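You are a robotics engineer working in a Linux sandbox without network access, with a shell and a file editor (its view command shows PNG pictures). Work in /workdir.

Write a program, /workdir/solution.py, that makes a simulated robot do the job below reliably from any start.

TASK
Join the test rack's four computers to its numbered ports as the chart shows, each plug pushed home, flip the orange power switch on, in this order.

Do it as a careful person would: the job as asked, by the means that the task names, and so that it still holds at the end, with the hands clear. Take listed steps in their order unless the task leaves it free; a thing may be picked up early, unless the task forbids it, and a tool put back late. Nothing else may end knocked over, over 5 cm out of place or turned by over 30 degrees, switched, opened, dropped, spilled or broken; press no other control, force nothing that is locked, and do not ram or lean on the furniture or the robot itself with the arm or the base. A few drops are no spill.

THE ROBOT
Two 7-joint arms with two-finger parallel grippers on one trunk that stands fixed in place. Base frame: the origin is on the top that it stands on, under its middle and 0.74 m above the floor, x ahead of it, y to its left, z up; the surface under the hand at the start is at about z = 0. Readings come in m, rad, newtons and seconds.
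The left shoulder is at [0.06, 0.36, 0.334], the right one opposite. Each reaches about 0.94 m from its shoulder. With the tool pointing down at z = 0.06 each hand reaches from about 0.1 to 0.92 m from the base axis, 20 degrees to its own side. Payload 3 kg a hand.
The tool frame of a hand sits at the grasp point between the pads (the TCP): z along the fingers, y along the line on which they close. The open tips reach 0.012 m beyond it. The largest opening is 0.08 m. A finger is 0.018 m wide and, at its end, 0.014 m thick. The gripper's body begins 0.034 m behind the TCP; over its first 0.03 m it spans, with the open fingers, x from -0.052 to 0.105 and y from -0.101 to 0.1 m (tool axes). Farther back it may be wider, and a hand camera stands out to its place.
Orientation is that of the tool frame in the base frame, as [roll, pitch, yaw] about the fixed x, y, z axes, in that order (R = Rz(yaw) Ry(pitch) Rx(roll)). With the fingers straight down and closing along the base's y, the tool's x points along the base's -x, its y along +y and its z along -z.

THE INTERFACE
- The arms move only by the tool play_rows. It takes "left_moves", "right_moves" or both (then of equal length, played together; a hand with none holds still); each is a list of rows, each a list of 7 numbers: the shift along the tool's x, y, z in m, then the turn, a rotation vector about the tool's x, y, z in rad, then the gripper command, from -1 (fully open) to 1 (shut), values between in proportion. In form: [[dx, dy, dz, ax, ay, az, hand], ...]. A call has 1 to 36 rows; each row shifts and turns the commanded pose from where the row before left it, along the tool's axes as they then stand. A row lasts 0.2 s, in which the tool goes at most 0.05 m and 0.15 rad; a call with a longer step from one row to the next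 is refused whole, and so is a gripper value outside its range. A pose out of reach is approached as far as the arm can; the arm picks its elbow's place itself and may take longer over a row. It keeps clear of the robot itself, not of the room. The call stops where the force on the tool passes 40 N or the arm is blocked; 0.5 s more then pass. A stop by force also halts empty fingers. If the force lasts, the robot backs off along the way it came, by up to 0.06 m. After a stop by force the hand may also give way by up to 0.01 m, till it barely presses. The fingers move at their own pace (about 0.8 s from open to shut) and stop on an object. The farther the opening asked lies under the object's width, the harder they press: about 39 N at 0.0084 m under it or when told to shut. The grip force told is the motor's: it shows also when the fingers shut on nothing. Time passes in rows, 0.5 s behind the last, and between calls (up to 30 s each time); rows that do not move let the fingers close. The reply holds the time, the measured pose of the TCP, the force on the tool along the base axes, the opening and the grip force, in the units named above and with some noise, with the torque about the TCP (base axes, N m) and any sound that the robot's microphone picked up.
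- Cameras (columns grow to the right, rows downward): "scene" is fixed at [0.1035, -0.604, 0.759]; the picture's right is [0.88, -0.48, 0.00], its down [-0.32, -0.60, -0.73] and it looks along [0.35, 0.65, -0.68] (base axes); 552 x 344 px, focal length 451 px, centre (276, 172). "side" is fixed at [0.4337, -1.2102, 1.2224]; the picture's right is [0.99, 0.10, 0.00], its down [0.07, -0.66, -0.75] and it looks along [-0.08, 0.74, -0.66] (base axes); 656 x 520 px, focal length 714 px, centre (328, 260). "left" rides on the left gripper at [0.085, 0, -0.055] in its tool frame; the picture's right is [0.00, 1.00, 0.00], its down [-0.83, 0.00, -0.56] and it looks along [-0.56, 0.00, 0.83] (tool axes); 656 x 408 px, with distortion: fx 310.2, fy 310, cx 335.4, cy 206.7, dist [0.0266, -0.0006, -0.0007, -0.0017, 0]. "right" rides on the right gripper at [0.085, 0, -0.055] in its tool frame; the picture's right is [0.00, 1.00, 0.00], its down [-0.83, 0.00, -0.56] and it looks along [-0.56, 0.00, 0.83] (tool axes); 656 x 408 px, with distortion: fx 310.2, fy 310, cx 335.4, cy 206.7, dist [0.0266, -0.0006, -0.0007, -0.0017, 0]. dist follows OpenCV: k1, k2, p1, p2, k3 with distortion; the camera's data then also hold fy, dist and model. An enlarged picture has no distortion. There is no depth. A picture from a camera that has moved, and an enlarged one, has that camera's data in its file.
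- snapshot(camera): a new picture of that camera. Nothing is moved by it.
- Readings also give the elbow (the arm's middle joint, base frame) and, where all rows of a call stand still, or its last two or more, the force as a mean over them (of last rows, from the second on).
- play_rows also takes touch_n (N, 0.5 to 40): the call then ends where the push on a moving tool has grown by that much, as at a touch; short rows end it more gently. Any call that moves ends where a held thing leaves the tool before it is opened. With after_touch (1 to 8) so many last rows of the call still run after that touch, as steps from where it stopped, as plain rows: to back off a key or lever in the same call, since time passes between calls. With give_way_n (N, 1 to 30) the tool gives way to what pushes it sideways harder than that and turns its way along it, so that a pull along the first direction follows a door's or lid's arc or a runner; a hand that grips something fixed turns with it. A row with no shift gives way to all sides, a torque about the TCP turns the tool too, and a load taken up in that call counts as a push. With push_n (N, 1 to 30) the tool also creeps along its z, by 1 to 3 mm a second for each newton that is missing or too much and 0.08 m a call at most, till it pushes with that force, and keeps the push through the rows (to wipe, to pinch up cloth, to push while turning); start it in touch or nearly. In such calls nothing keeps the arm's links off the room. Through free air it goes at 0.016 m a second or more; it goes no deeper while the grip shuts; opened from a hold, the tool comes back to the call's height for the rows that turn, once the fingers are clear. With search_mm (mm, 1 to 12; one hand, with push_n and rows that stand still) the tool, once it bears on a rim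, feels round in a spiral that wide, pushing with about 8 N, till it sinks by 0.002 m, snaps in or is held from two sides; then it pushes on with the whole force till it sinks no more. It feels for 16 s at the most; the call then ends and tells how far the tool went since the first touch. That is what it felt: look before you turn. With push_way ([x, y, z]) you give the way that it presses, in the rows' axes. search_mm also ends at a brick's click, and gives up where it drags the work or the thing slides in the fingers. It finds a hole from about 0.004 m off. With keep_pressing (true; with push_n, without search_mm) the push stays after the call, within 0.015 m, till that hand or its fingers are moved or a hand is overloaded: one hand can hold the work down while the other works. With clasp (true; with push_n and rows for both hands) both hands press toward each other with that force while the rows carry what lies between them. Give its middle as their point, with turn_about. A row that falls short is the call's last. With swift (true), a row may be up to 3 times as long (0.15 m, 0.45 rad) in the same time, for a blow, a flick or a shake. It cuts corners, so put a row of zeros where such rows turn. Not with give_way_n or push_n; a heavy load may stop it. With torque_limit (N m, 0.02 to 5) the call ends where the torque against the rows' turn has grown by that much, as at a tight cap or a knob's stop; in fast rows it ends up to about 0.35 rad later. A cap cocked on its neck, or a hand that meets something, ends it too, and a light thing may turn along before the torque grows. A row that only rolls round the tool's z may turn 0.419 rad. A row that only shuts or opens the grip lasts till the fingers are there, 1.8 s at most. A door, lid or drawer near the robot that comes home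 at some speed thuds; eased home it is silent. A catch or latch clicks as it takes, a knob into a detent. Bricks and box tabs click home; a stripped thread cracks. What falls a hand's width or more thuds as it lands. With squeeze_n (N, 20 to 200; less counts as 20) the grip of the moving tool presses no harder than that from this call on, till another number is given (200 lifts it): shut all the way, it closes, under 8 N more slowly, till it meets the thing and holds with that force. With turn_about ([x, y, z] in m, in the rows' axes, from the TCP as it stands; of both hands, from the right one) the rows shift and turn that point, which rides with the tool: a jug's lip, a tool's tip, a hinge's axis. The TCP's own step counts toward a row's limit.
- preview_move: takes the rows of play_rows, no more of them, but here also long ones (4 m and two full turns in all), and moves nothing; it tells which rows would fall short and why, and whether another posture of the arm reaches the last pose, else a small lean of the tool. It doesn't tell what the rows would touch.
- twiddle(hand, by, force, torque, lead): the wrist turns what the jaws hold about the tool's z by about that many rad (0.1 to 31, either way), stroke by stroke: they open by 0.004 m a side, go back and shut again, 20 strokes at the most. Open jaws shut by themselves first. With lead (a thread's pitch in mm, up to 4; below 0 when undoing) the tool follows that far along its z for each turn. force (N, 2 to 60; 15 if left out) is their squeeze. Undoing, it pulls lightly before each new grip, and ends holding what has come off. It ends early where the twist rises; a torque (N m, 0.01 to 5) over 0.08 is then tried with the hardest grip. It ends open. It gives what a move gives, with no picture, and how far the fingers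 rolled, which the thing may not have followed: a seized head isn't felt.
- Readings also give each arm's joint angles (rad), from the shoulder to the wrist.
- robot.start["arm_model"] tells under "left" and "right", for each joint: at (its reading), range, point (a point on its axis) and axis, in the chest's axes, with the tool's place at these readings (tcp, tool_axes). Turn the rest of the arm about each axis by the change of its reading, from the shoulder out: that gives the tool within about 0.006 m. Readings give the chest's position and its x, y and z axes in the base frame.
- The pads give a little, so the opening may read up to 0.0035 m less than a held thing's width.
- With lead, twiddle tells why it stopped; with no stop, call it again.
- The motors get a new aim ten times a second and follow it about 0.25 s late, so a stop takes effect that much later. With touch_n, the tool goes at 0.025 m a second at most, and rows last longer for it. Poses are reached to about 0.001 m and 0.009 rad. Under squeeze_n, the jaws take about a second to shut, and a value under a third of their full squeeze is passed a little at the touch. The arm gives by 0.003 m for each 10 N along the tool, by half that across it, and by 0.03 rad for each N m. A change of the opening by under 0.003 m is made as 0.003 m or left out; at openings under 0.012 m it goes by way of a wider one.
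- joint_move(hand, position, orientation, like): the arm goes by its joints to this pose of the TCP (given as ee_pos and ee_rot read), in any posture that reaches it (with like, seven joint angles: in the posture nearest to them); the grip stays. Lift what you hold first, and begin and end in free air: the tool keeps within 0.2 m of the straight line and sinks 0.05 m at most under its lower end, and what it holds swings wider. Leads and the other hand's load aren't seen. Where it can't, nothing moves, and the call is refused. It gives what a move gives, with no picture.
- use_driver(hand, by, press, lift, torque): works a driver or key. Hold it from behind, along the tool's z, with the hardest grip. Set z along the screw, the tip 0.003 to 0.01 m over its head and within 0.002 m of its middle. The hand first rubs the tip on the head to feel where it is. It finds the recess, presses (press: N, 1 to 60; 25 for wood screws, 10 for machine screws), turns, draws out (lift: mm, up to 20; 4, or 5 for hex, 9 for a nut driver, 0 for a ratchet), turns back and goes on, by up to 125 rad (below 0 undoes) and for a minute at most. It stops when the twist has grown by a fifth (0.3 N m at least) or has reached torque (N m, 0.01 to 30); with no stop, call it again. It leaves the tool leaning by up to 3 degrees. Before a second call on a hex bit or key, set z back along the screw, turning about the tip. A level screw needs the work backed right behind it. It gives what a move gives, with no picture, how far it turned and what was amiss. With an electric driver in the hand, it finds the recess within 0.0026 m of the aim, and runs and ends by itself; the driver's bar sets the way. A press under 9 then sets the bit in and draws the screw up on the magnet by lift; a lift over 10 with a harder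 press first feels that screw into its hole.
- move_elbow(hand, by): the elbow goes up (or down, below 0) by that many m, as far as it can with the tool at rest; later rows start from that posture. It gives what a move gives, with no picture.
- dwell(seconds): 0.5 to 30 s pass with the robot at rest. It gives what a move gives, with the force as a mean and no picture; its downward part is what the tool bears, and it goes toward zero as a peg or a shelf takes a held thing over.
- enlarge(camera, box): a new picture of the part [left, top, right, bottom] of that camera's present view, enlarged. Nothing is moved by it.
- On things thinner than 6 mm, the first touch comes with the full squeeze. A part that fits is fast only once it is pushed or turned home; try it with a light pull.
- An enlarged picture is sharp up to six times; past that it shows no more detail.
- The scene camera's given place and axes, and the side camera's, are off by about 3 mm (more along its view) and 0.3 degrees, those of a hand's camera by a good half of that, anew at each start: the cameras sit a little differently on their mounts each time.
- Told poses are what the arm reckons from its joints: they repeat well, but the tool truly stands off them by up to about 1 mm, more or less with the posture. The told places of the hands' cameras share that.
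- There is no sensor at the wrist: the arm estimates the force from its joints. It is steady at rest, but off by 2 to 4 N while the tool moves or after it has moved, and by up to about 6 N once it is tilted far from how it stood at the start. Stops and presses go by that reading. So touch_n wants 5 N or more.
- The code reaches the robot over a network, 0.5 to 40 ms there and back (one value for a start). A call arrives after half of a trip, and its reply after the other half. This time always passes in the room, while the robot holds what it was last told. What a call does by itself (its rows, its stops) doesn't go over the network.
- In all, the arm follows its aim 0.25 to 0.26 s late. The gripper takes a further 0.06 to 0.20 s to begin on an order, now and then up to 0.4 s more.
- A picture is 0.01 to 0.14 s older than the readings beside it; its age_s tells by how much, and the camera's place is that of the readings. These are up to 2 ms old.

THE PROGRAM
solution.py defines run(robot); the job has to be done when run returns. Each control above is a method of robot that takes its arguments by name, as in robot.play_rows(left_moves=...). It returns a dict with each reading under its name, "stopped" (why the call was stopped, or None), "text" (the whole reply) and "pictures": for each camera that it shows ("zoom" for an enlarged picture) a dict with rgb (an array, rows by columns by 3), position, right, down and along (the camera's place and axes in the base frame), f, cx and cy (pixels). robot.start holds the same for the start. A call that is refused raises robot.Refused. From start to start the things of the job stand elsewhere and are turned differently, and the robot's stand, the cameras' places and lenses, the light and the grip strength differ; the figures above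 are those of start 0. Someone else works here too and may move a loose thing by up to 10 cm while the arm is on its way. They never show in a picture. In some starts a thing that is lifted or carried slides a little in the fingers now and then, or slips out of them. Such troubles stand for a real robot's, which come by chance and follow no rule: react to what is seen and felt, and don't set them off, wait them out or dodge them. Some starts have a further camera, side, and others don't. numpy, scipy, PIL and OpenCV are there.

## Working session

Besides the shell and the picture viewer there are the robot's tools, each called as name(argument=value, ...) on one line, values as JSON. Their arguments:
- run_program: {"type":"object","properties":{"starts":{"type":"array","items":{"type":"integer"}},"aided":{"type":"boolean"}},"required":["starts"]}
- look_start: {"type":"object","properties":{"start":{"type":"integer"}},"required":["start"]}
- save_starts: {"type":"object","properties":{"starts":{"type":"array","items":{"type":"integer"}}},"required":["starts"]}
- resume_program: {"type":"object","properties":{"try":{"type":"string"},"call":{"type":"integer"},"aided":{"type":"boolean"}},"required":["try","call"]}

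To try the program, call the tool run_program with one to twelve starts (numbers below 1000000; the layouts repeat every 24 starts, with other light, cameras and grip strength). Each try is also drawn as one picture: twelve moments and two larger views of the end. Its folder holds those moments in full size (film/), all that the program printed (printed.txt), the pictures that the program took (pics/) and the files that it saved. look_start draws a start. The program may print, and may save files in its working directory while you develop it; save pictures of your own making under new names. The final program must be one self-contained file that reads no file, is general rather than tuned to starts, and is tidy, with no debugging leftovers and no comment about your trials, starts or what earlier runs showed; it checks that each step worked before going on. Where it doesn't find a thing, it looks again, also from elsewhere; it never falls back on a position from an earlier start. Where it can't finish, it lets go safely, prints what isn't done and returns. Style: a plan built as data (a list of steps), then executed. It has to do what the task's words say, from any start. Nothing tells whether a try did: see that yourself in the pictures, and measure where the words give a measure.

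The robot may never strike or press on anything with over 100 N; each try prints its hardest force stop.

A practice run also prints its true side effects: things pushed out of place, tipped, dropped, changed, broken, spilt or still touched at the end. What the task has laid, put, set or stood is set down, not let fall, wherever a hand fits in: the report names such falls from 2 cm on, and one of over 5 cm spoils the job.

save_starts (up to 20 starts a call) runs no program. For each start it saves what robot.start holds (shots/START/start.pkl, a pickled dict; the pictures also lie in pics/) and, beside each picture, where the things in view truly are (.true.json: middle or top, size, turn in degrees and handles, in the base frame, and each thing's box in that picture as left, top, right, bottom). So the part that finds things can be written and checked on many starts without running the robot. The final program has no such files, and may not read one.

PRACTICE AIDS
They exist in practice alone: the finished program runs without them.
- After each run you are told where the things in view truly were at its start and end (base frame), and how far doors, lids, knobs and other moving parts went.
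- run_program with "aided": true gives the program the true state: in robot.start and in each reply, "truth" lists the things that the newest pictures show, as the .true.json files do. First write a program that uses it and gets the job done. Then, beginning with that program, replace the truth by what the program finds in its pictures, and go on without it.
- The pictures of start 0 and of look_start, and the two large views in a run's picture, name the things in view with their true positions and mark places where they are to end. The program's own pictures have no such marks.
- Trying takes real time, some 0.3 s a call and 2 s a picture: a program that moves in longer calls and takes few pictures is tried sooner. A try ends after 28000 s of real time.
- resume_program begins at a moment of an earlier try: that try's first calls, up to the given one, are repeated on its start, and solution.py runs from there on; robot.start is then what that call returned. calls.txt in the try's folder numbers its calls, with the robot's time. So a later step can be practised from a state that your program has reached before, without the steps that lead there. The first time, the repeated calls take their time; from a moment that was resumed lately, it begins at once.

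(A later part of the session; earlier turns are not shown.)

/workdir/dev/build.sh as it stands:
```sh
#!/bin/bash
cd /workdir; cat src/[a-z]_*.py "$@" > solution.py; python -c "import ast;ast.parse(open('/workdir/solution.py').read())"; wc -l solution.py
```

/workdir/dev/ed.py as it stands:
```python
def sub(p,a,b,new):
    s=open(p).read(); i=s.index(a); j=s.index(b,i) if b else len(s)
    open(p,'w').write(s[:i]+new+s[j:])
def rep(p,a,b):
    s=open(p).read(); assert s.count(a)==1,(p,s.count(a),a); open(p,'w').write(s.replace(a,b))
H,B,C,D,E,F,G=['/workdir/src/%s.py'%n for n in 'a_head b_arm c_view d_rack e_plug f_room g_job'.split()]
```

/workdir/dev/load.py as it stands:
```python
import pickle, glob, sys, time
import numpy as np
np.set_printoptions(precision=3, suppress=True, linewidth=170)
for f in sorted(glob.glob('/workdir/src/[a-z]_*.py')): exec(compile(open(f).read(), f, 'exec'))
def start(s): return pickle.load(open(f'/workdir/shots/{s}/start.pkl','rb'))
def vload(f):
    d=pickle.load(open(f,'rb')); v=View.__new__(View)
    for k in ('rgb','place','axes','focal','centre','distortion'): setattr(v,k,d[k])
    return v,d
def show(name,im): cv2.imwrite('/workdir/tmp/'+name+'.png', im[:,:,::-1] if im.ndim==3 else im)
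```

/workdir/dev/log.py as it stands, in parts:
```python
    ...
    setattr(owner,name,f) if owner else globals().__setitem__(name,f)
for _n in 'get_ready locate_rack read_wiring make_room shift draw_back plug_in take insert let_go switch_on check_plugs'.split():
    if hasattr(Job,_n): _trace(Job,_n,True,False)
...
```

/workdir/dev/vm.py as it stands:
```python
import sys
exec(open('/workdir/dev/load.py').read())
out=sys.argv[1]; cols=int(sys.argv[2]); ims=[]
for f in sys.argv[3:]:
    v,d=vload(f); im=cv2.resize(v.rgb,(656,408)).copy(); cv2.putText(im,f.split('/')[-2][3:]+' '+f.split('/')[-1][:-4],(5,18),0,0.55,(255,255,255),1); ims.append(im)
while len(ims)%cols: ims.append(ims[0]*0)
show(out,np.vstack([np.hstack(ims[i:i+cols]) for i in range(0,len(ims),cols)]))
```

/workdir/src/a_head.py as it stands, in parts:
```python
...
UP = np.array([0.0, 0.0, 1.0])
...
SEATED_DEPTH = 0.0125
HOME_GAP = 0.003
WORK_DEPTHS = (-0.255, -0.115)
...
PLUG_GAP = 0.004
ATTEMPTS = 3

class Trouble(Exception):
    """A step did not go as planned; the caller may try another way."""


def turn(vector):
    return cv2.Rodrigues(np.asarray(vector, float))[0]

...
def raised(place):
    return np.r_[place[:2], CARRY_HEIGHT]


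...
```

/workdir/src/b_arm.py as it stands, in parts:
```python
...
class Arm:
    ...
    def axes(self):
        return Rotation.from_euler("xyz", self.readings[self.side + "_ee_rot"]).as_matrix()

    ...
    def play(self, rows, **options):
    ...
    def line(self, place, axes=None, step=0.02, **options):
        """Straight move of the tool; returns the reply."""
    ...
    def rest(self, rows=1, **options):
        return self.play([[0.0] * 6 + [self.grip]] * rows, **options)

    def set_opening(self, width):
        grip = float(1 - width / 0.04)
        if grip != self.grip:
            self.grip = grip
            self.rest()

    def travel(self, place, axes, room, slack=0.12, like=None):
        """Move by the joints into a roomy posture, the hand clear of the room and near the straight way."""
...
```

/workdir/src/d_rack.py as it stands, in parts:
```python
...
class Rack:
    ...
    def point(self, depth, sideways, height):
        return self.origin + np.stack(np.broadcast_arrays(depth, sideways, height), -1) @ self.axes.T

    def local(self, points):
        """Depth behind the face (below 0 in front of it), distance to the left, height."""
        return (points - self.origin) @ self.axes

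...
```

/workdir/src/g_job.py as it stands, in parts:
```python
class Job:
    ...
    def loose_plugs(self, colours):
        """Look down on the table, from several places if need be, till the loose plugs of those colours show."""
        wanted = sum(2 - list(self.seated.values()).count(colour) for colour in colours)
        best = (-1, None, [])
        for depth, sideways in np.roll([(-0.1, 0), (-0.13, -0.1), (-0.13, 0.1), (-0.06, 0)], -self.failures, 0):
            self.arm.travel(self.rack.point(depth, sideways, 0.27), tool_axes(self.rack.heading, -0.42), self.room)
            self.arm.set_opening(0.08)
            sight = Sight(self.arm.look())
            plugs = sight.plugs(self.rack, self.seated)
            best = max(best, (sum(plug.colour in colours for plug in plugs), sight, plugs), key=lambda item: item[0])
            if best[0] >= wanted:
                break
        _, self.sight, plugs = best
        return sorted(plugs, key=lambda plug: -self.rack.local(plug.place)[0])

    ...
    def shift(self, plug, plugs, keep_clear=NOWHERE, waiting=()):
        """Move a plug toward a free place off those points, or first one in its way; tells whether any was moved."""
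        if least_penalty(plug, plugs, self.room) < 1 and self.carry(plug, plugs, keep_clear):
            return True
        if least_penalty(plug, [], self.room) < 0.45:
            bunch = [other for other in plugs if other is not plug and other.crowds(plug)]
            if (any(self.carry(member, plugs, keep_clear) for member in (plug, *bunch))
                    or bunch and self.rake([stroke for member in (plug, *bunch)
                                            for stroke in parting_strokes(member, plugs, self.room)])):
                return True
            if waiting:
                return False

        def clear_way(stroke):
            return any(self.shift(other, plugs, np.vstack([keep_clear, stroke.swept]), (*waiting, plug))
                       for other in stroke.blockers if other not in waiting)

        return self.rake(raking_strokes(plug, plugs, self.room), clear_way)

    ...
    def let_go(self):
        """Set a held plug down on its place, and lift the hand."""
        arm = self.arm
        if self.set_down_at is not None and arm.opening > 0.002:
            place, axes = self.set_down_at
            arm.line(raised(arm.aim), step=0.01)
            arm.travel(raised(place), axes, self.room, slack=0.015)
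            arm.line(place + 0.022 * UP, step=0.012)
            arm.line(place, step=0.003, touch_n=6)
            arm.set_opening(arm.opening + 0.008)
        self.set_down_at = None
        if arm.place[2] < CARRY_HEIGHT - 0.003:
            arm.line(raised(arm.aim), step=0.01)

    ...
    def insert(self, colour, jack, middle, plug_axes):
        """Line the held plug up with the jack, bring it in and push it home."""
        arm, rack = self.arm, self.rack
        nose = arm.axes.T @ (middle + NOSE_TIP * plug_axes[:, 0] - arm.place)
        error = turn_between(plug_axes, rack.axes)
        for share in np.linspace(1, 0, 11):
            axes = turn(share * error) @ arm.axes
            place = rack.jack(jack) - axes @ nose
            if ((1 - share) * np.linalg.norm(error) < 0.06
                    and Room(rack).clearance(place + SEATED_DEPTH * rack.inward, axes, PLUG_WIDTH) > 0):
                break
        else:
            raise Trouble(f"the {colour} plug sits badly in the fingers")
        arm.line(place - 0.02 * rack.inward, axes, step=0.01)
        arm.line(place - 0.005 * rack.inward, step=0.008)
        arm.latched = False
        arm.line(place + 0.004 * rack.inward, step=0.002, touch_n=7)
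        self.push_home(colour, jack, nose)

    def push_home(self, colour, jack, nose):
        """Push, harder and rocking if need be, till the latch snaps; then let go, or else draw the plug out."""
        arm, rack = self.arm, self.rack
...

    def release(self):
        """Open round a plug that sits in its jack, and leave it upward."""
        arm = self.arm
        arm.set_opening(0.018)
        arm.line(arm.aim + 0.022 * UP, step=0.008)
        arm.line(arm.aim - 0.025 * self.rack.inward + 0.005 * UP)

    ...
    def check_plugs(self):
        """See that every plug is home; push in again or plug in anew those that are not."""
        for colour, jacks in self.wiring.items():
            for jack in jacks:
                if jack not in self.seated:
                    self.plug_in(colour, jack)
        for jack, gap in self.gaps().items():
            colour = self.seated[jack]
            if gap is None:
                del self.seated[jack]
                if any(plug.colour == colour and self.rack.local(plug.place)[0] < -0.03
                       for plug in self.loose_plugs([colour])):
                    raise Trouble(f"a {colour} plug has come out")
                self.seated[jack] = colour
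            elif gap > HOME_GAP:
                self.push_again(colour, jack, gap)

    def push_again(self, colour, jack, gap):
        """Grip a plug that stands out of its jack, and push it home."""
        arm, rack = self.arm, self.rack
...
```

```bash
cd /workdir && cat > tmp/p.py <<'E'
exec(open('/workdir/dev/ed.py').read())
sub(G,"        self.push_home(colour, jack, nose)\n\n","    def release(self):",'''        if self.push_home(nose):
            self.seated[jack] = colour
            self.release()
            return
        for _ in range(3):
            if self.depth_of(nose) > -0.01:
                arm.line(arm.aim - (self.depth_of(nose) + 0.02) * rack.inward, step=0.002)
        if self.depth_of(nose) > -0.01:
            self.seated[jack] = colour
            self.release()
        else:
            raise Trouble(f"the {colour} plug did not go home")

    def depth_of(self, nose):
        """How far a point that rides with the tool is behind the rack's face."""
        return self.rack.local(self.arm.place + self.arm.axes @ nose)[0]

    def push_home(self, nose):
        """Push the held plug, harder and rocking if need be; tells whether its latch has snapped in."""
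        arm, rack = self.arm, self.rack
        inward = (arm.axes.T @ rack.inward).tolist()
        arm.rest(3, push_n=22, search_mm=4, push_way=inward)
        if not arm.latched:
            arm.rest(3, push_n=30, search_mm=5, push_way=inward)
        for axis, step in ((rack.left, 0.02), (UP, 0.01)):
            if not arm.latched and self.depth_of(nose) > 0.003:
                spin = step * arm.axes.T @ axis
                arm.play([[0, 0, 0, *(sign * spin).tolist(), arm.grip] for sign in [-1] * 4 + [1] * 8 + [-1] * 4],
                         push_n=24, push_way=inward, turn_about=nose.tolist())
                arm.rest(3, push_n=24, search_mm=1, push_way=inward)
        return arm.latched and self.depth_of(nose) > SEATED_DEPTH / 2

''')
rep(G,'''        """Line the held plug up with the jack, bring it in and push it home."""''','''        """Line the held plug up with the jack and push it home; one that does not latch is drawn out again."""''')
rep(G,'''        arm = self.arm
        arm.set_opening(0.018)
''','''        arm, self.set_down_at = self.arm, None
        arm.set_opening(0.018)
''')
rep(G,'''            elif gap > HOME_GAP:
                self.push_again(colour, jack, gap)

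    def push_again(self, colour, jack, gap):''','''            elif gap > HOME_GAP:
                self.push_again(jack, gap)
                raise Trouble(f"a {colour} plug was not home")

    def push_again(self, jack, gap):''')
rep(G,'''        del self.seated[jack]
        arm.latched = False
        self.push_home(colour, jack, arm.axes.T @ (nose - arm.place))
''','''        arm.latched = False
        try:
            self.push_home(arm.axes.T @ (nose - arm.place))
        finally:
            self.release()
''')
rep(G,'''            arm.travel(raised(place), axes, self.room, slack=0.015)
            arm.line(place + 0.022''','''            try:
                arm.travel(raised(place), axes, self.room, slack=0.015)
            except Trouble:
                depth, sideways, _ = self.rack.local(arm.aim)
                place = self.rack.point(min(depth, WORK_DEPTHS[1]), sideways, place[2])
                arm.line(raised(place))
            arm.line(place + 0.022''')
rep(G,'''        best = (-1, None, [])
''','''        best = (-1, None, [])
        self.let_go()
''')
rep(H,'''    """A step did not go as planned; the caller may try another way."""
''','''    """A step did not go as planned; the caller may try another way."""


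SETBACKS = (Trouble, ArithmeticError, LookupError, ValueError, cv2.error)
''')
rep(G,'''            return True
        except Trouble as trouble:''','''            return True
        except SETBACKS as trouble:''')
rep(H,"ATTEMPTS = 3","ATTEMPTS = 4")
E
python tmp/p.py && sed -i "s/for _n in 'get_ready locate_rack read_wiring make_room shift draw_back plug_in take insert let_go switch_on check_plugs'/for _n in 'get_ready locate_rack read_wiring make_room shift draw_back plug_in take insert switch_on check_plugs push_again'/" dev/log.py && dev/build.sh dev/log.py && OMP_NUM_THREADS=1 timeout 500 python dev/t_flow.py 1 5 17; nproc
```

```text
1473 solution.py
1 ok [b] (b) [b] (r) [y] (y) [y] yr b g rr yr (gL) b g rr calls 269 36s
5 ok (b) [b] (y) (r) [y] yr b g rr yr b g rr calls 230 25s
   !! line unreachable right [ 0.193 -0.097  0.074]
17 ok [b] (b) [b] (y) [y] yr b g rr yr (gL) b gLr rr calls 250 36s
2
```

run_program(starts=[25,26,27,29,31,32,33,34], aided=true)

```text
start 25: the program ran to its end; ended at 720 s after 402 calls; force stops 0; side effects: none; picture: runs/021_start25/film.png
truly, at the start (base frame, m): red patch lead middle [0.212, 0.261, 0.003]; red plug middle [0.23, 0.134, 0.006], turned -162.0 degrees; red plug middle [0.272, 0.148, 0.006], turned -162.0 degrees; yellow patch lead middle [0.369, 0.263, 0.003]; yellow plug middle [0.316, 0.148, 0.006], turned 161.0 degrees; yellow plug middle [0.358, 0.134, 0.006], turned 161.0 degrees; green patch lead middle [0.237, -0.203, 0.003]; green plug middle [0.196, -0.084, 0.006], turned 11.0 degrees; green plug middle [0.239, -0.073, 0.006], turned 10.0 degrees; blue patch lead middle [0.332, -0.18, 0.003]; blue plug middle [0.33, -0.057, 0.006], turned -24.0 degrees; blue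 plug middle [0.371, -0.074, 0.006], turned -24.0 degrees; orange power switch middle [0.436, -0.021, 0.089], slid to 0.0 (shut 0.0, open 0.016); patch chart middle [0.641, 0.123, 0.187], turned -90.0 degrees; air station hood middle [0.325, -0.32, 0.032], turned -90.0 degrees
truly, at the end (base frame, m): red patch lead middle [0.314, 0.15, 0.033]; red plug middle [0.404, 0.281, 0.048], turned -89.0 degrees; red plug middle [0.404, 0.017, 0.049], turned -90.0 degrees; yellow patch lead middle [0.288, 0.145, 0.026]; yellow plug middle [0.404, 0.145, 0.048], turned -90.0 degrees; yellow plug middle [0.404, 0.211, 0.048], turned -90.0 degrees; green patch lead middle [0.294, -0.035, 0.026]; green plug middle [0.404, 0.081, 0.048], turned -88.0 degrees; green plug middle [0.404, -0.151, 0.048], turned -90.0 degrees; blue patch lead middle [0.295, -0.08, 0.024]; blue plug middle [0.405, -0.015, 0.048], turned -90.0 degrees; blue plug middle [0.404, -0.081, 0.048], turned -90.0 degrees; orange power switch middle [0.452, -0.021, 0.089], slid to 0.016 (shut 0.0, open 0.016)
truly, parts that move: orange power switch slides from 0 (shut) to 16 (open) mm: 0 at the start, 0 to 16 on the way, 16 at the end
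END 8 seated, t=720

start 26: the program ran to its end; ended at 482 s after 328 calls; force stops 0; side effects: none; picture: runs/021_start26/film.png
truly, at the start (base frame, m): red patch lead middle [0.279, 0.269, 0.003]; red plug middle [0.199, 0.169, 0.006], turned 151.0 degrees; red plug middle [0.237, 0.148, 0.006], turned 151.0 degrees; yellow patch lead middle [0.367, 0.256, 0.003]; yellow plug middle [0.307, 0.147, 0.006], turned 154.0 degrees; yellow plug middle [0.346, 0.128, 0.006], turned 154.0 degrees; green patch lead middle [0.214, -0.166, 0.003]; green plug middle [0.19, -0.04, 0.006], turned 1.0 degrees; green plug middle [0.234, -0.04, 0.006], turned 1.0 degrees; blue patch lead middle [0.361, -0.064, 0.003]; blue plug middle [0.337, 0.062, 0.006], turned 1.0 degrees; blue plug middle [0.381, 0.063, 0.006], turned 1.0 degrees; orange power switch middle [0.436, -0.021, 0.089], slid to 0.0 (shut 0.0, open 0.016); patch chart middle [0.619, 0.062, 0.187], turned -90.0 degrees; air station hood middle [0.325, -0.32, 0.032], turned -90.0 degrees
truly, at the end (base frame, m): red patch lead middle [0.3, 0.142, 0.027]; red plug middle [0.405, 0.017, 0.048], turned -90.0 degrees; red plug middle [0.404, 0.281, 0.048], turned -89.0 degrees; yellow patch lead middle [0.297, 0.154, 0.02]; yellow plug middle [0.404, 0.145, 0.048], turned -90.0 degrees; yellow plug middle [0.404, 0.211, 0.048], turned -90.0 degrees; green patch lead middle [0.293, -0.036, 0.029]; green plug middle [0.404, 0.081, 0.048], turned -90.0 degrees; green plug middle [0.404, -0.151, 0.048], turned -90.0 degrees; blue patch lead middle [0.281, -0.05, 0.024]; blue plug middle [0.404, -0.015, 0.048], turned -89.0 degrees; blue plug middle [0.404, -0.081, 0.048], turned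 -90.0 degrees; orange power switch middle [0.452, -0.021, 0.089], slid to 0.016 (shut 0.0, open 0.016)
truly, parts that move: orange power switch slides from 0 (shut) to 16 (open) mm: 0 at the start, 0 to 16 on the way, 16 at the end
END 8 seated, t=482

start 27: the program ran to its end; ended at 616 s after 396 calls; force stops 0; side effects: none; picture: runs/021_start27/film.png
truly, at the start (base frame, m): red patch lead middle [0.233, 0.209, 0.003]; red plug middle [0.168, 0.098, 0.006], turned 159.0 degrees; red plug middle [0.21, 0.083, 0.006], turned 159.0 degrees; yellow patch lead middle [0.384, 0.301, 0.003]; yellow plug middle [0.317, 0.194, 0.006], turned 154.0 degrees; yellow plug middle [0.356, 0.175, 0.006], turned 154.0 degrees; green patch lead middle [0.295, -0.202, 0.008]; green plug middle [0.279, -0.087, 0.006], turned -2.0 degrees; green plug middle [0.322, -0.089, 0.006], turned -3.0 degrees; blue patch lead middle [0.281, -0.075, 0.003]; blue plug middle [0.282, 0.054, 0.006], turned -10.0 degrees; blue plug middle [0.325, 0.046, 0.006], turned -10.0 degrees; orange power switch middle [0.436, -0.021, 0.089], slid to 0.0 (shut 0.0, open 0.016); patch chart middle [0.618, -0.032, 0.187], turned -91.0 degrees; air station hood middle [0.325, -0.32, 0.032], turned -90.0 degrees; scrap tray middle [0.44, -0.412, 0.011], turned -90.0 degrees
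truly, at the end (base frame, m): red patch lead middle [0.3, 0.149, 0.027]; red plug middle [0.404, 0.017, 0.048], turned -90.0 degrees; red plug middle [0.404, 0.281, 0.048], turned -90.0 degrees; yellow patch lead middle [0.281, 0.182, 0.023]; yellow plug middle [0.405, 0.145, 0.048], turned -90.0 degrees; yellow plug middle [0.405, 0.211, 0.048], turned -90.0 degrees; green patch lead middle [0.299, -0.038, 0.02]; green plug middle [0.404, 0.08, 0.049], turned -87.0 degrees; green plug middle [0.404, -0.151, 0.048], turned -90.0 degrees; blue patch lead middle [0.292, -0.082, 0.021]; blue plug middle [0.404, -0.015, 0.048], turned -90.0 degrees; blue plug middle [0.404, -0.081, 0.048], turned -90.0 degrees; orange power switch middle [0.452, -0.021, 0.089], slid to 0.016 (shut 0.0, open 0.016)
truly, parts that move: orange power switch slides from 0 (shut) to 16 (open) mm: 0 at the start, 0 to 16 on the way, 16 at the end
END 8 seated, t=616

start 29: the program ran to its end; ended at 541 s after 296 calls; force stops 0; side effects: none; picture: runs/021_start29/film.png
truly, at the start (base frame, m): red patch lead middle [0.274, 0.275, 0.003]; red plug middle [0.219, 0.16, 0.006], turned 165.0 degrees; red plug middle [0.261, 0.148, 0.006], turned 164.0 degrees; yellow patch lead middle [0.368, 0.335, 0.003]; yellow plug middle [0.308, 0.224, 0.006], turned 158.0 degrees; yellow plug middle [0.349, 0.208, 0.006], turned 158.0 degrees; green patch lead middle [0.216, -0.076, 0.003]; green plug middle [0.177, 0.046, 0.006], turned 8.0 degrees; green plug middle [0.22, 0.052, 0.006], turned 8.0 degrees; blue patch lead middle [0.317, 0.0, 0.003]; blue plug middle [0.309, 0.128, 0.006], turned -6.0 degrees; blue plug middle [0.353, 0.123, 0.006], turned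 -6.0 degrees; orange power switch middle [0.436, 0.029, 0.089], slid to 0.0 (shut 0.0, open 0.016); patch chart middle [0.635, 0.086, 0.187], turned -94.0 degrees; air station hood middle [0.325, -0.27, 0.032], turned -90.0 degrees; air station base middle [0.325, -0.27, 0.024], turned -90.0 degrees
truly, at the end (base frame, m): red patch lead middle [0.194, 0.311, 0.005]; red plug middle [0.161, 0.193, 0.006], turned 175.0 degrees; red plug middle [0.16, 0.188, 0.019], turned 160.0 degrees; yellow patch lead middle [0.258, 0.283, 0.013]; yellow plug middle [0.27, 0.142, 0.006], turned -166.0 degrees; yellow plug middle [0.404, 0.261, 0.048], turned -90.0 degrees; green patch lead middle [0.234, -0.106, 0.014]; green plug middle [0.177, 0.048, 0.006], turned 1.0 degrees; green plug middle [0.404, -0.101, 0.049], turned -90.0 degrees; blue patch lead middle [0.264, -0.069, 0.014]; blue plug middle [0.238, 0.07, 0.006], turned -2.0 degrees; blue plug middle [0.404, -0.031, 0.048], turned -90.0 degrees; orange power switch middle [0.436, 0.029, 0.089], slid to 0.0 (shut 0.0, open 0.016)
truly, parts that move: orange power switch slides from 0 (shut) to 16 (open) mm: 0 at the start, 0 to 0 on the way, 0 at the end
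plug the red lead into its computer: the red plug did not go home
plug the red lead into its computer: the red plug did not go home
plug the red lead into its computer: the red plug does not lie as it was seen
plug the red lead into its computer: the red plug does not lie as it was seen
Not done: plug the red lead into its computer; plug the yellow lead into its port; plug the blue lead into its port; plug the green lead into its port; plug the red lead into its port; check the plugs; switch on
END 3 seated, t=541

start 31: the program ran to its end; ended at 579 s after 376 calls; force stops 0; side effects: none; picture: runs/021_start31/film.png
truly, at the start (base frame, m): red patch lead middle [0.292, 0.329, 0.003]; red plug middle [0.248, 0.209, 0.006], turned 170.0 degrees; red plug middle [0.291, 0.201, 0.006], turned 170.0 degrees; yellow patch lead middle [0.32, 0.221, 0.003]; yellow plug middle [0.27, 0.105, 0.006], turned 166.0 degrees; yellow plug middle [0.313, 0.094, 0.006], turned 166.0 degrees; green patch lead middle [0.265, -0.089, 0.003]; green plug middle [0.222, 0.031, 0.006], turned 10.0 degrees; green plug middle [0.265, 0.039, 0.006], turned 10.0 degrees; blue patch lead middle [0.319, -0.171, 0.004]; blue plug middle [0.292, -0.048, 0.006], turned 3.0 degrees; blue plug middle [0.336, -0.046, 0.006], turned 2.0 degrees; orange power switch middle [0.436, -0.021, 0.089], slid to 0.0 (shut 0.0, open 0.016); patch chart middle [0.639, 0.106, 0.187], turned -90.0 degrees
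truly, at the end (base frame, m): red patch lead middle [0.3, 0.149, 0.027]; red plug middle [0.404, 0.017, 0.049], turned -90.0 degrees; red plug middle [0.404, 0.281, 0.048], turned -90.0 degrees; yellow patch lead middle [0.283, 0.183, 0.023]; yellow plug middle [0.404, 0.145, 0.048], turned -90.0 degrees; yellow plug middle [0.404, 0.211, 0.048], turned -91.0 degrees; green patch lead middle [0.294, -0.032, 0.026]; green plug middle [0.405, 0.081, 0.048], turned -90.0 degrees; green plug middle [0.404, -0.151, 0.048], turned -90.0 degrees; blue patch lead middle [0.291, -0.036, 0.024]; blue plug middle [0.404, -0.015, 0.048], turned -90.0 degrees; blue plug middle [0.404, -0.081, 0.048], turned -90.0 degrees; orange power switch middle [0.452, -0.021, 0.089], slid to 0.016 (shut 0.0, open 0.016)
truly, parts that move: orange power switch slides from 0 (shut) to 16 (open) mm: 0 at the start, 0 to 16 on the way, 16 at the end
make room: the blue plug is not held by its sides
plug the red lead into its computer: the red plug did not go home
END 8 seated, t=579

start 32: the program ran to its end; ended at 419 s after 248 calls; force stops 1, the hardest at 40 N; side effects: none; picture: runs/021_start32/film.png
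truly, at the start (base frame, m): red patch lead middle [0.255, 0.36, 0.003]; red plug middle [0.241, 0.233, 0.006], turned -177.0 degrees; red plug middle [0.285, 0.236, 0.006], turned -177.0 degrees; yellow patch lead middle [0.366, 0.363, 0.003]; yellow plug middle [0.329, 0.24, 0.006], turned 173.0 degrees; yellow plug middle [0.373, 0.235, 0.006], turned 173.0 degrees; green patch lead middle [0.24, -0.043, 0.003]; green plug middle [0.176, 0.068, 0.006], turned 20.0 degrees; green plug middle [0.217, 0.083, 0.006], turned 20.0 degrees; blue patch lead middle [0.381, 0.039, 0.003]; blue plug middle [0.335, 0.153, 0.006], turned 23.0 degrees; blue plug middle [0.375, 0.17, 0.006], turned 23.0 degrees; orange power switch middle [0.436, 0.029, 0.089], slid to 0.0 (shut 0.0, open 0.016); patch chart middle [0.651, 0.056, 0.187], turned -89.0 degrees; air station hood middle [0.325, -0.27, 0.032], turned -90.0 degrees; air station base middle [0.325, -0.27, 0.024], turned -90.0 degrees
truly, at the end (base frame, m): red patch lead middle [0.27, 0.356, 0.015]; red plug middle [0.403, 0.331, 0.048], turned -90.0 degrees; red plug middle [0.178, 0.254, 0.006], turned 126.0 degrees; yellow patch lead middle [0.31, 0.346, 0.014]; yellow plug middle [0.218, 0.246, 0.006], turned 150.0 degrees; yellow plug middle [0.404, 0.261, 0.048], turned -90.0 degrees; green patch lead middle [0.232, -0.089, 0.014]; green plug middle [0.178, 0.072, 0.006], turned 1.0 degrees; green plug middle [0.404, -0.101, 0.049], turned -90.0 degrees; blue patch lead middle [0.247, -0.043, 0.014]; blue plug middle [0.234, 0.1, 0.006], turned -4.0 degrees; blue plug middle [0.403, -0.031, 0.048], turned -90.0 degrees; orange power switch middle [0.436, 0.029, 0.089], slid to 0.0 (shut 0.0, open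 0.016)
truly, parts that move: orange power switch slides from 0 (shut) to 16 (open) mm: 0 at the start, 0 to 0 on the way, 0 at the end
plug the yellow lead into its port: the yellow plug is not held by its sides
plug the yellow lead into its port: the yellow plug is not held by its sides
plug the yellow lead into its port: the arm finds no way to that pose
plug the yellow lead into its port: the arm finds no way to that pose
Not done: plug the yellow lead into its port; plug the blue lead into its port; plug the green lead into its port; plug the red lead into its port; check the plugs; switch on
END 4 seated, t=419

start 33: the program ran to its end; ended at 687 s after 443 calls; force stops 0; side effects: none; picture: runs/021_start33/film.png
truly, at the start (base frame, m): red patch lead middle [0.264, 0.171, 0.003]; red plug middle [0.203, 0.059, 0.006], turned 161.0 degrees; red plug middle [0.245, 0.045, 0.006], turned 161.0 degrees; yellow patch lead middle [0.367, 0.19, 0.003]; yellow plug middle [0.311, 0.078, 0.006], turned 159.0 degrees; yellow plug middle [0.352, 0.062, 0.006], turned 159.0 degrees; green patch lead middle [0.255, -0.188, 0.003]; green plug middle [0.205, -0.07, 0.006], turned 13.0 degrees; green plug middle [0.248, -0.06, 0.006], turned 13.0 degrees; blue patch lead middle [0.322, -0.235, 0.013]; blue plug middle [0.323, -0.151, 0.006], turned 28.0 degrees; blue plug middle [0.362, -0.13, 0.006], turned 28.0 degrees; orange power switch middle [0.436, -0.071, 0.089], slid to 0.0 (shut 0.0, open 0.016); patch chart middle [0.619, 0.119, 0.187], turned -90.0 degrees; air station hood middle [0.325, -0.37, 0.032], turned -90.0 degrees; scrap tray middle [0.44, -0.462, 0.011], turned -90.0 degrees
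truly, at the end (base frame, m): red patch lead middle [0.299, 0.1, 0.027]; red plug middle [0.404, -0.033, 0.048], turned -90.0 degrees; red plug middle [0.404, 0.231, 0.048], turned -90.0 degrees; yellow patch lead middle [0.282, 0.126, 0.024]; yellow plug middle [0.404, 0.095, 0.048], turned -90.0 degrees; yellow plug middle [0.404, 0.161, 0.048], turned -90.0 degrees; green patch lead middle [0.31, -0.086, 0.031]; green plug middle [0.404, -0.2, 0.048], turned -91.0 degrees; green plug middle [0.404, 0.031, 0.048], turned -90.0 degrees; blue patch lead middle [0.318, -0.088, 0.034]; blue plug middle [0.404, -0.065, 0.048], turned -89.0 degrees; blue plug middle [0.404, -0.131, 0.048], turned -89.0 degrees; orange power switch middle [0.452, -0.071, 0.089], slid to 0.016 (shut 0.0, open 0.016)
truly, parts that move: orange power switch slides from 0 (shut) to 16 (open) mm: 0 at the start, 0 to 16 on the way, 16 at the end
END 8 seated, t=687

start 34: the program ran to its end; ended at 469 s after 304 calls; force stops 0; side effects: none; picture: runs/021_start34/film.png
truly, at the start (base frame, m): red patch lead middle [0.289, 0.208, 0.003]; red plug middle [0.22, 0.1, 0.006], turned 158.0 degrees; red plug middle [0.261, 0.083, 0.006], turned 157.0 degrees; yellow patch lead middle [0.375, 0.224, 0.003]; yellow plug middle [0.333, 0.107, 0.006], turned 164.0 degrees; yellow plug middle [0.375, 0.094, 0.006], turned 164.0 degrees; green patch lead middle [0.159, -0.148, 0.003]; green plug middle [0.2, -0.027, 0.006], turned -29.0 degrees; green plug middle [0.239, -0.048, 0.006], turned -29.0 degrees; blue patch lead middle [0.329, -0.187, 0.003]; blue plug middle [0.309, -0.074, 0.006], turned -3.0 degrees; blue plug middle [0.353, -0.077, 0.006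], turned -3.0 degrees; orange power switch middle [0.436, -0.021, 0.089], slid to 0.0 (shut 0.0, open 0.016); patch chart middle [0.625, 0.008, 0.187], turned -91.0 degrees; air station hood middle [0.325, -0.32, 0.032], turned -90.0 degrees; air station base middle [0.325, -0.32, 0.024], turned -90.0 degrees
truly, at the end (base frame, m): red patch lead middle [0.243, 0.289, 0.012]; red plug middle [0.208, 0.145, 0.006], turned -174.0 degrees; red plug middle [0.405, 0.281, 0.048], turned -90.0 degrees; yellow patch lead middle [0.3, 0.228, 0.026]; yellow plug middle [0.404, 0.145, 0.048], turned -90.0 degrees; yellow plug middle [0.404, 0.211, 0.048], turned -90.0 degrees; green patch lead middle [0.254, -0.137, 0.025]; green plug middle [0.404, -0.151, 0.048], turned -90.0 degrees; green plug middle [0.234, 0.005, 0.008], turned 6.0 degrees; blue patch lead middle [0.299, -0.167, 0.013]; blue plug middle [0.264, -0.059, 0.006], turned 5.0 degrees; blue plug middle [0.404, -0.081, 0.048], turned -90.0 degrees; orange power switch middle [0.436, -0.021, 0.089], slid to 0.0 (shut 0.0, open 0.016)
truly, parts that move: orange power switch slides from 0 (shut) to 16 (open) mm: 0 at the start, 0 to 0 on the way, 0 at the end
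plug the blue lead into its port: the green plug is not held by its sides
plug the blue lead into its port: the green plug is not held by its sides
plug the blue lead into its port: the green plug is not held by its sides
plug the blue lead into its port: the green plug is not held by its sides
Not done: plug the blue lead into its port; plug the green lead into its port; plug the red lead into its port; check the plugs; switch on
END 5 seated, t=469
```

```bash
cd /workdir && python dev/sum.py runs/021_*
```

```text
021_start25 [s] (b) [s] (r:t0.25) [s] (y) [s] yr <ok> b <ok> g@0.05 <ok> rr <ok> (r) (r:sk0.2:roll) (r:sk0.4:roll) yr <ok> (gL) (gL) b <ok> g:roll <ok2> rr:roll <ok2> <click3> END8
021_start26 [s] (b) [s] (y:roll) [s] yr <ok> b <ok> g <ok> rr:sk0.2:t0.25:a1 <ok2> (y:sk0.2:a20) (r) yr <ok> (g) b <ok> g <ok> rr <ok> <click> END8
021_start27 [s] (y) [s] (b) [s] (b) g (REFUSED) [s] yr <ok> (b:sk-0.2:a20) (b:a20) b <ok> g <ok> rr:t0.25 <ok> (y:sk0.2:t0.25:a20) (r:sk-0.2) yr <ok> b <ok> g:sk0.2:roll <ok2> rr <ok> <click> END8
021_start29 (b:roll) [s] (y:sk-0.2:a1) (b) (r) [s] yr@0.07 <ok> b@0.08 <ok> g:a-7@0.08 <ok> rr:sk-0.2:t0.25:a-7@0.43 
   !!v030 plug the red lead into its computer: the red plug did not go home
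   rr:t0.25 
   !!v036 plug the red lead into its computer: the red plug did not go home
   (r) rr:sk0.2 
   !!v046 plug the red lead into its computer: the red plug does not lie as it was seen
   rr 
   !!v051 plug the red lead into its computer: the red plug does not lie as it was seen
   
   !!v051 Not done: plug the red lead into its computer; plug the yellow lead into its port; plug the blue 
   END3
021_start31 b 
   STOP@v009   32 r play_ 291.6 -51.2 73.4 F 1 -1 -1 w0.0  STOP stopped in row 5 (right hand): the held thing left the tool; the commanded pose is now the measured
   
   !!v009 make room: the blue plug is not held by its sides
   (b) (g) [s] (y) [s] yr:t0.25 <ok> b@0.06 <ok> g <ok> rr:roll 
   !!v030 plug the red lead into its computer: the red plug did not go home
   rr <ok> (rr) (r) yr <ok> (g) b <ok> g <ok> rr <ok> <click> END8
021_start32 [s] (b) [s] (rr:sk0.2) [s] (y:roll) [s] yr@0.08 <ok> b@0.20 <ok> g <ok> rr:sk-0.2:a1 <ok> yr:sk-0.2:roll:a-7 
   !!v032 plug the yellow lead into its port: the yellow plug is not held by its sides
   yr:sk-0.4:t0.45:roll 
   STOP@v034   369 r play_ 234.5 252.7 22.6 F 0 2 1 w0.0  STOP stopped in row 1 (right hand): the force on the tool passed its limit at 40 N (the readings are from
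   
   !!v034 plug the yellow lead into its port: the yellow plug is not held by its sides
   y:sk-0.2:roll:a20 REFUSED REFUSED REFUSED REFUSED REFUSED REFUSED 
   !!v035 plug the yellow lead into its port: the arm finds no way to that pose
   y:sk-0.2:t0.25:roll:a20 REFUSED REFUSED REFUSED REFUSED REFUSED REFUSED 
   !!v036 plug the yellow lead into its port: the arm finds no way to that pose
   
   !!v036 Not done: plug the yellow lead into its port; plug the blue lead into its port; plug the green le
   END4
021_start33 (g:roll) [s] (bL) (bL) (b) (b) (b) (b) (b) [s] (y:roll) [s] (b:sk-0.2:t0.25) yr <ok> b <ok> g <ok> rr:t0.25 <ok> yr <ok> (gL:t0.25) b <ok> g REFUSED REFUSED REFUSED <ok> rr@0.11 <ok> <click> END8
021_start34 (r) [s] (y) [s] (b:roll) [s] yr:t0.25 <ok2> b <ok> g <ok> rr:t0.25 <ok> [s] yr <ok> [s] g 
   !!v036 plug the blue lead into its port: the green plug is not held by its sides
   g 
   !!v038 plug the blue lead into its port: the green plug is not held by its sides
   g 
   !!v040 plug the blue lead into its port: the green plug is not held by its sides
   g 
   !!v042 plug the blue lead into its port: the green plug is not held by its sides
   
   !!v042 Not done: plug the blue lead into its port; plug the green lead into its port; plug the red lead 
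   END5
```

```bash
cd /workdir && awk '/PIC v028/,/PIC v037/' runs/021_start29/log.txt | sed -E 's/; the commanded pose.*the right tool went//; s/,90\)/)/g' | cut -c1-210; ls runs/021_start29/v0{27,28,29,3}*; python dev/vm.py m 3 $(ls runs/021_start29/v0{08,28,29,30,31,35,36,37,45,46,47,51}*.pkl)
```

```text
  PIC v028_loose_plugs b(404,-31,48|0,89) b(238,70,6|88) g(404,-101,49|0,88) g(177,48,6|91) r(201,130,6|-96) r(188,120,19|-126,95) y(404,261,48|0,89) y(253,242,7|-90,87)
< loose_plugs [y(253,242|-91|0.96) b(238,70|88|0.98) r(201,132|-97|0.86) r(185,120|-127|0.95) g(177,48|91|0.93)]
> take r(201,132|-97|0.86) right [. .] G(sk-0.2 t0.25 r0.00 a-7 o29 REV)
  268 r play_ 314.6 115.6 269.8 F -0 -1 2 w29.5  
  270 r joint 202.8 141.0 73.8 F -1 0 -0 w29.5 [1.2, 0.5, 0.0, 2.1, -0.0, 0.8, 0.0] 
  PIC v029_take b(404,-31,48|0,89) b(238,70,6|88) g(404,-101,49|0,88) g(177,48,6|91) r(201,130,6|-96) r(188,120,19|-126,95) y(404,261,48|0,89) y(253,242,7|-90,87)
  271 r play_ 201.8 140.3 46.1 F -3 2 2 w29.5  
  272 r play_ 202.4 140.5 30.5 F -1 0 -0 w29.5  
  273 r play_ 202.5 140.2 16.8 F -1 0 2 w29.5  
  274 r play_ 202.5 140.2 16.8 F -1 0 2 w13.2  
  276 r play_ 201.8 140.6 73.4 F -2 1 -2 w13.2  
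  279 r joint 353.4 330.8 73.8 F 1 1 0 w13.2 [1.2, 0.9, -0.0, 1.4, -0.3, 0.8, -1.7] 
  279 r play_ 353.2 330.6 59.1 F 0 2 -0 w13.2  
  280 r play_ 353.0 330.2 58.6 F 0 2 -1 w13.2  
  PIC v030_plug_in b(404,-31,48|0,89) b(238,70,6|88) g(404,-101,49|0,88) g(177,48,6|91) r(375,326,63|-16,106) r(364,330,48|-2) y(404,261,48|0,89) y(249,212,6|-84)
< held_plug [[0.3795 0.3307 0.0678] rot[-0.001 -0.43  -0.002]]
> insert red 0 [0.3795 0.3307 0.0678] rot[-0.001 -0.43  -0.002]
  282 r play_ 343.4 329.9 48.9 F -1 -1 1 w13.2  
  283 r play_ 358.7 330.2 48.8 F -4 0 1 w13.2  
  284 r play_ 367.9 329.8 48.3 F -3 1 1 w13.2  
  301 r play_ 372.3 328.2 44.9 F -10 2 3 w13.2   the right tool went since the first touch: [0.003, -0.0023, -0.0028]
  318 r play_ 371.3 322.1 48.9 F -9 3 1 w13.0   the right tool went since the first touch: [-0.0012, -0.0061, 0.0042]
  322 r play_ 372.2 324.8 49.0 F -24 4 3 w13.2  
  338 r play_ 371.7 324.3 48.6 F -8 3 3 w13.0   the right tool went since the first touch: [-0.0005, -0.0006, -0.0004]
  342 r play_ 372.4 326.6 48.9 F -24 6 2 w13.2  
  359 r play_ 372.0 326.8 47.1 F -8 2 1 w13.0   the right tool went since the first touch: [-0.0004, 0.0003, -0.0014]
  362 r play_ 347.4 325.3 47.8 F 2 -1 1 w13.0  
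!! plug the red lead into its computer: the red plug did not go home
  363 r play_ 347.8 325.0 74.9 F -1 0 0 w13.0  
  365 r joint 275.2 232.7 78.8 F -1 1 -1 w13.0 [1.1, 0.7, 0.2, 1.7, -0.1, 0.9, -0.9] 
  367 r joint 202.4 140.2 74.0 F 0 2 1 w13.0 [1.3, 0.5, 0.0, 2.1, 0.0, 0.8, 0.0] 
  368 r play_ 202.3 140.0 38.6 F 1 1 -0 w13.0  
  371 r play_ 202.2 140.5 16.8 F -0 0 3 w13.0  TOUCH
  372 r play_ 202.2 140.5 16.7 F -0 0 2 w21.0  
  374 r play_ 202.3 140.4 73.4 F -1 -0 -2 w21.0  
> plug_in red 0
  376 r joint 284.3 15.7 270.4 F 0 0 2 w21.0 [1.4, -0.1, -0.5, 2.3, 0.3, 1.2, 0.8] 
  377 r play_ 284.4 15.9 270.4 F 0 0 2 w80.0  
  PIC v031_loose_plugs b(404,-31,48|0,89) b(238,70,6|88) g(404,-101,49|0,88) g(177,48,6|91) r(199,127,6|-93) r(198,120,18|-102,91) y(404,261,48|0) y(261,163,6|-83)
  379 r joint 285.4 215.8 270.0 F -2 -1 1 w80.0 [0.9, 0.4, 0.3, 1.7, 0.3, 1.3, 1.0] 
  PIC v032_loose_plugs b(404,-31,48|0,89) b(238,70,6|88) g(404,-101,49|0,88) g(177,48,6|91) r(199,127,6|-93) r(198,120,18|-102,91) y(404,261,48|0) y(261,163,6|-83)
  380 r joint 354.4 115.1 270.2 F -2 0 0 w80.0 [0.7, 0.2, 0.2, 1.9, 0.3, 1.3, 0.8] 
  PIC v033_loose_plugs b(404,-31,48|0,89) b(238,70,6|88) g(404,-101,49|0,88) g(177,48,6|91) r(199,127,6|-93) r(198,120,18|-102,91) y(404,261,48|0) y(261,163,6|-83)
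  382 r joint 314.4 115.8 269.9 F 0 -0 1 w80.0 [0.6, 0.2, 0.4, 2.0, 0.3, 1.2, 0.9] 
  PIC v034_loose_plugs b(404,-31,48|0,89) b(238,70,6|88) g(404,-101,49|0,88) g(177,48,6|91) r(199,127,6|-93) r(198,120,18|-102,91) y(404,261,48|0) y(261,163,6|-83)
< loose_plugs [y(261,163|-84|0.94) b(238,71|88|0.97) r(197,125|-103|1.00) g(177,48|90|0.95)]
> take r(197,125|-103|1.00) right [. .] G(sk0.0 t0.25 r0.00 a-3 o25 REV)
  384 r play_ 314.6 115.7 269.8 F 0 0 1 w25.5  
  386 r joint 198.0 130.0 73.7 F -0 0 2 w25.5 [1.3, 0.4, -0.0, 2.2, -0.0, 0.8, -0.0] 
  PIC v035_take b(404,-31,48|0,89) b(238,70,6|88) g(404,-101,49|0,88) g(177,48,6|91) r(199,127,6|-93) r(198,120,18|-102,91) y(404,261,48|0) y(261,163,6|-83)
  387 r play_ 199.9 130.7 46.4 F -0 -0 1 w25.5  
  388 r play_ 200.1 131.1 30.5 F 0 0 1 w25.5  
  390 r play_ 199.8 131.0 16.2 F -1 -0 3 w25.5  
  391 r play_ 199.8 131.0 16.2 F -0 -1 3 w13.5  
  392 r play_ 200.2 130.5 73.6 F -1 2 0 w13.5  
  395 r joint 353.0 330.7 74.1 F 0 -0 -2 w13.5 [1.2, 0.9, 0.0, 1.4, -0.3, 0.8, -1.7] 
  396 r play_ 353.3 330.9 58.6 F 0 2 2 w13.5  
  396 r play_ 353.2 330.6 58.3 F -0 2 1 w13.5  
  PIC v036_plug_in b(404,-31,48|0,89) b(238,70,6|88) g(404,-101,49|0,88) g(177,48,6|91) r(365,330,60|-1) r(357,330,48|-1) y(404,261,48|0) y(263,156,6|-81)
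< held_plug [[0.3651 0.3302 0.061 ] rot[-0.    -0.01  -0.002]]
> insert red 0 [0.3651 0.3302 0.061 ] rot[-0.    -0.01  -0.002]
  397 r play_ 360.0 330.4 45.2 F 0 2 3 w13.5  
  398 r play_ 374.6 331.5 44.9 F -1 0 0 w13.5  
  400 r play_ 382.5 331.9 46.2 F -4 -0 2 w13.5  
  406 r play_ 387.2 330.7 47.0 F -3 0 -0 w13.5  STOP stopped in row 3 (right hand): it sank and bears again, or is held from two sides since the first touch: [0.0037, -0.0009, 0.0009]
  414 r play_ 387.2 331.6 45.4 F -2 1 0 w13.5  STOP stopped in row 3 (right hand): it sank and bears again, or is held from two sides since the first touch: [0.0, 0.0009, -0.0017]
  418 r play_ 388.9 332.2 45.1 F -22 -7 5 w13.8  
  434 r play_ 388.8 331.6 46.0 F -10 -2 1 w13.5   the right tool went since the first touch: [-0.0002, -0.0009, 0.0008]
  438 r play_ 389.3 332.1 45.6 F -25 -6 4 w13.5  
  455 r play_ 389.1 330.8 45.7 F -6 5 0 w13.8   the right tool went since the first touch: [-0.0002, -0.0013, 0.0]
  458 r play_ 364.4 328.8 45.3 F 2 -0 0 w13.8  
!! plug the red lead into its computer: the red plug did not go home
  459 r play_ 363.9 328.0 73.4 F 1 1 -1 w13.8  
  461 r joint 281.2 229.4 77.7 F 0 3 -1 w13.8 [1.2, 0.6, 0.0, 1.8, -0.2, 0.8, -0.9] 
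  463 r joint 199.9 130.3 73.8 F -1 3 1 w13.8 [1.3, 0.4, -0.0, 2.2, -0.0, 0.8, -0.0] 
  464 r play_ 199.9 131.0 37.7 F -1 -0 0 w13.8  
  466 r play_ 199.8 131.0 18.6 F 0 1 4 w13.8  TOUCH
  468 r play_ 199.7 131.0 18.5 F 0 1 3 w21.7  
  470 r play_ 199.8 131.1 74.0 F -0 2 1 w21.7  
> plug_in red 0
  472 r joint 285.2 216.4 269.9 F -2 -2 1 w21.7 [0.9, 0.4, 0.2, 1.7, 0.3, 1.3, 1.0] 
  473 r play_ 285.2 216.4 269.8 F -2 -2 1 w80.0  
  PIC v037_loose_plugs b(404,-31,48|0,89) b(238,70,6|88) g(404,-101,49|0,88) g(177,48,6|91) r(200,124,6|-91) r(198,120,18|-99,91) y(404,261,48|0) y(268,146,6|-75)
runs/021_start29/v027_plug_in.pkl
runs/021_start29/v028_loose_plugs.pkl
runs/021_start29/v029_take.pkl
runs/021_start29/v030_plug_in.pkl
runs/021_start29/v031_loose_plugs.pkl
runs/021_start29/v032_loose_plugs.pkl
runs/021_start29/v033_loose_plugs.pkl
runs/021_start29/v034_loose_plugs.pkl
runs/021_start29/v035_take.pkl
runs/021_start29/v036_plug_in.pkl
runs/021_start29/v037_loose_plugs.pkl
runs/021_start29/v038_loose_plugs.pkl
runs/021_start29/v039_loose_plugs.pkl
```

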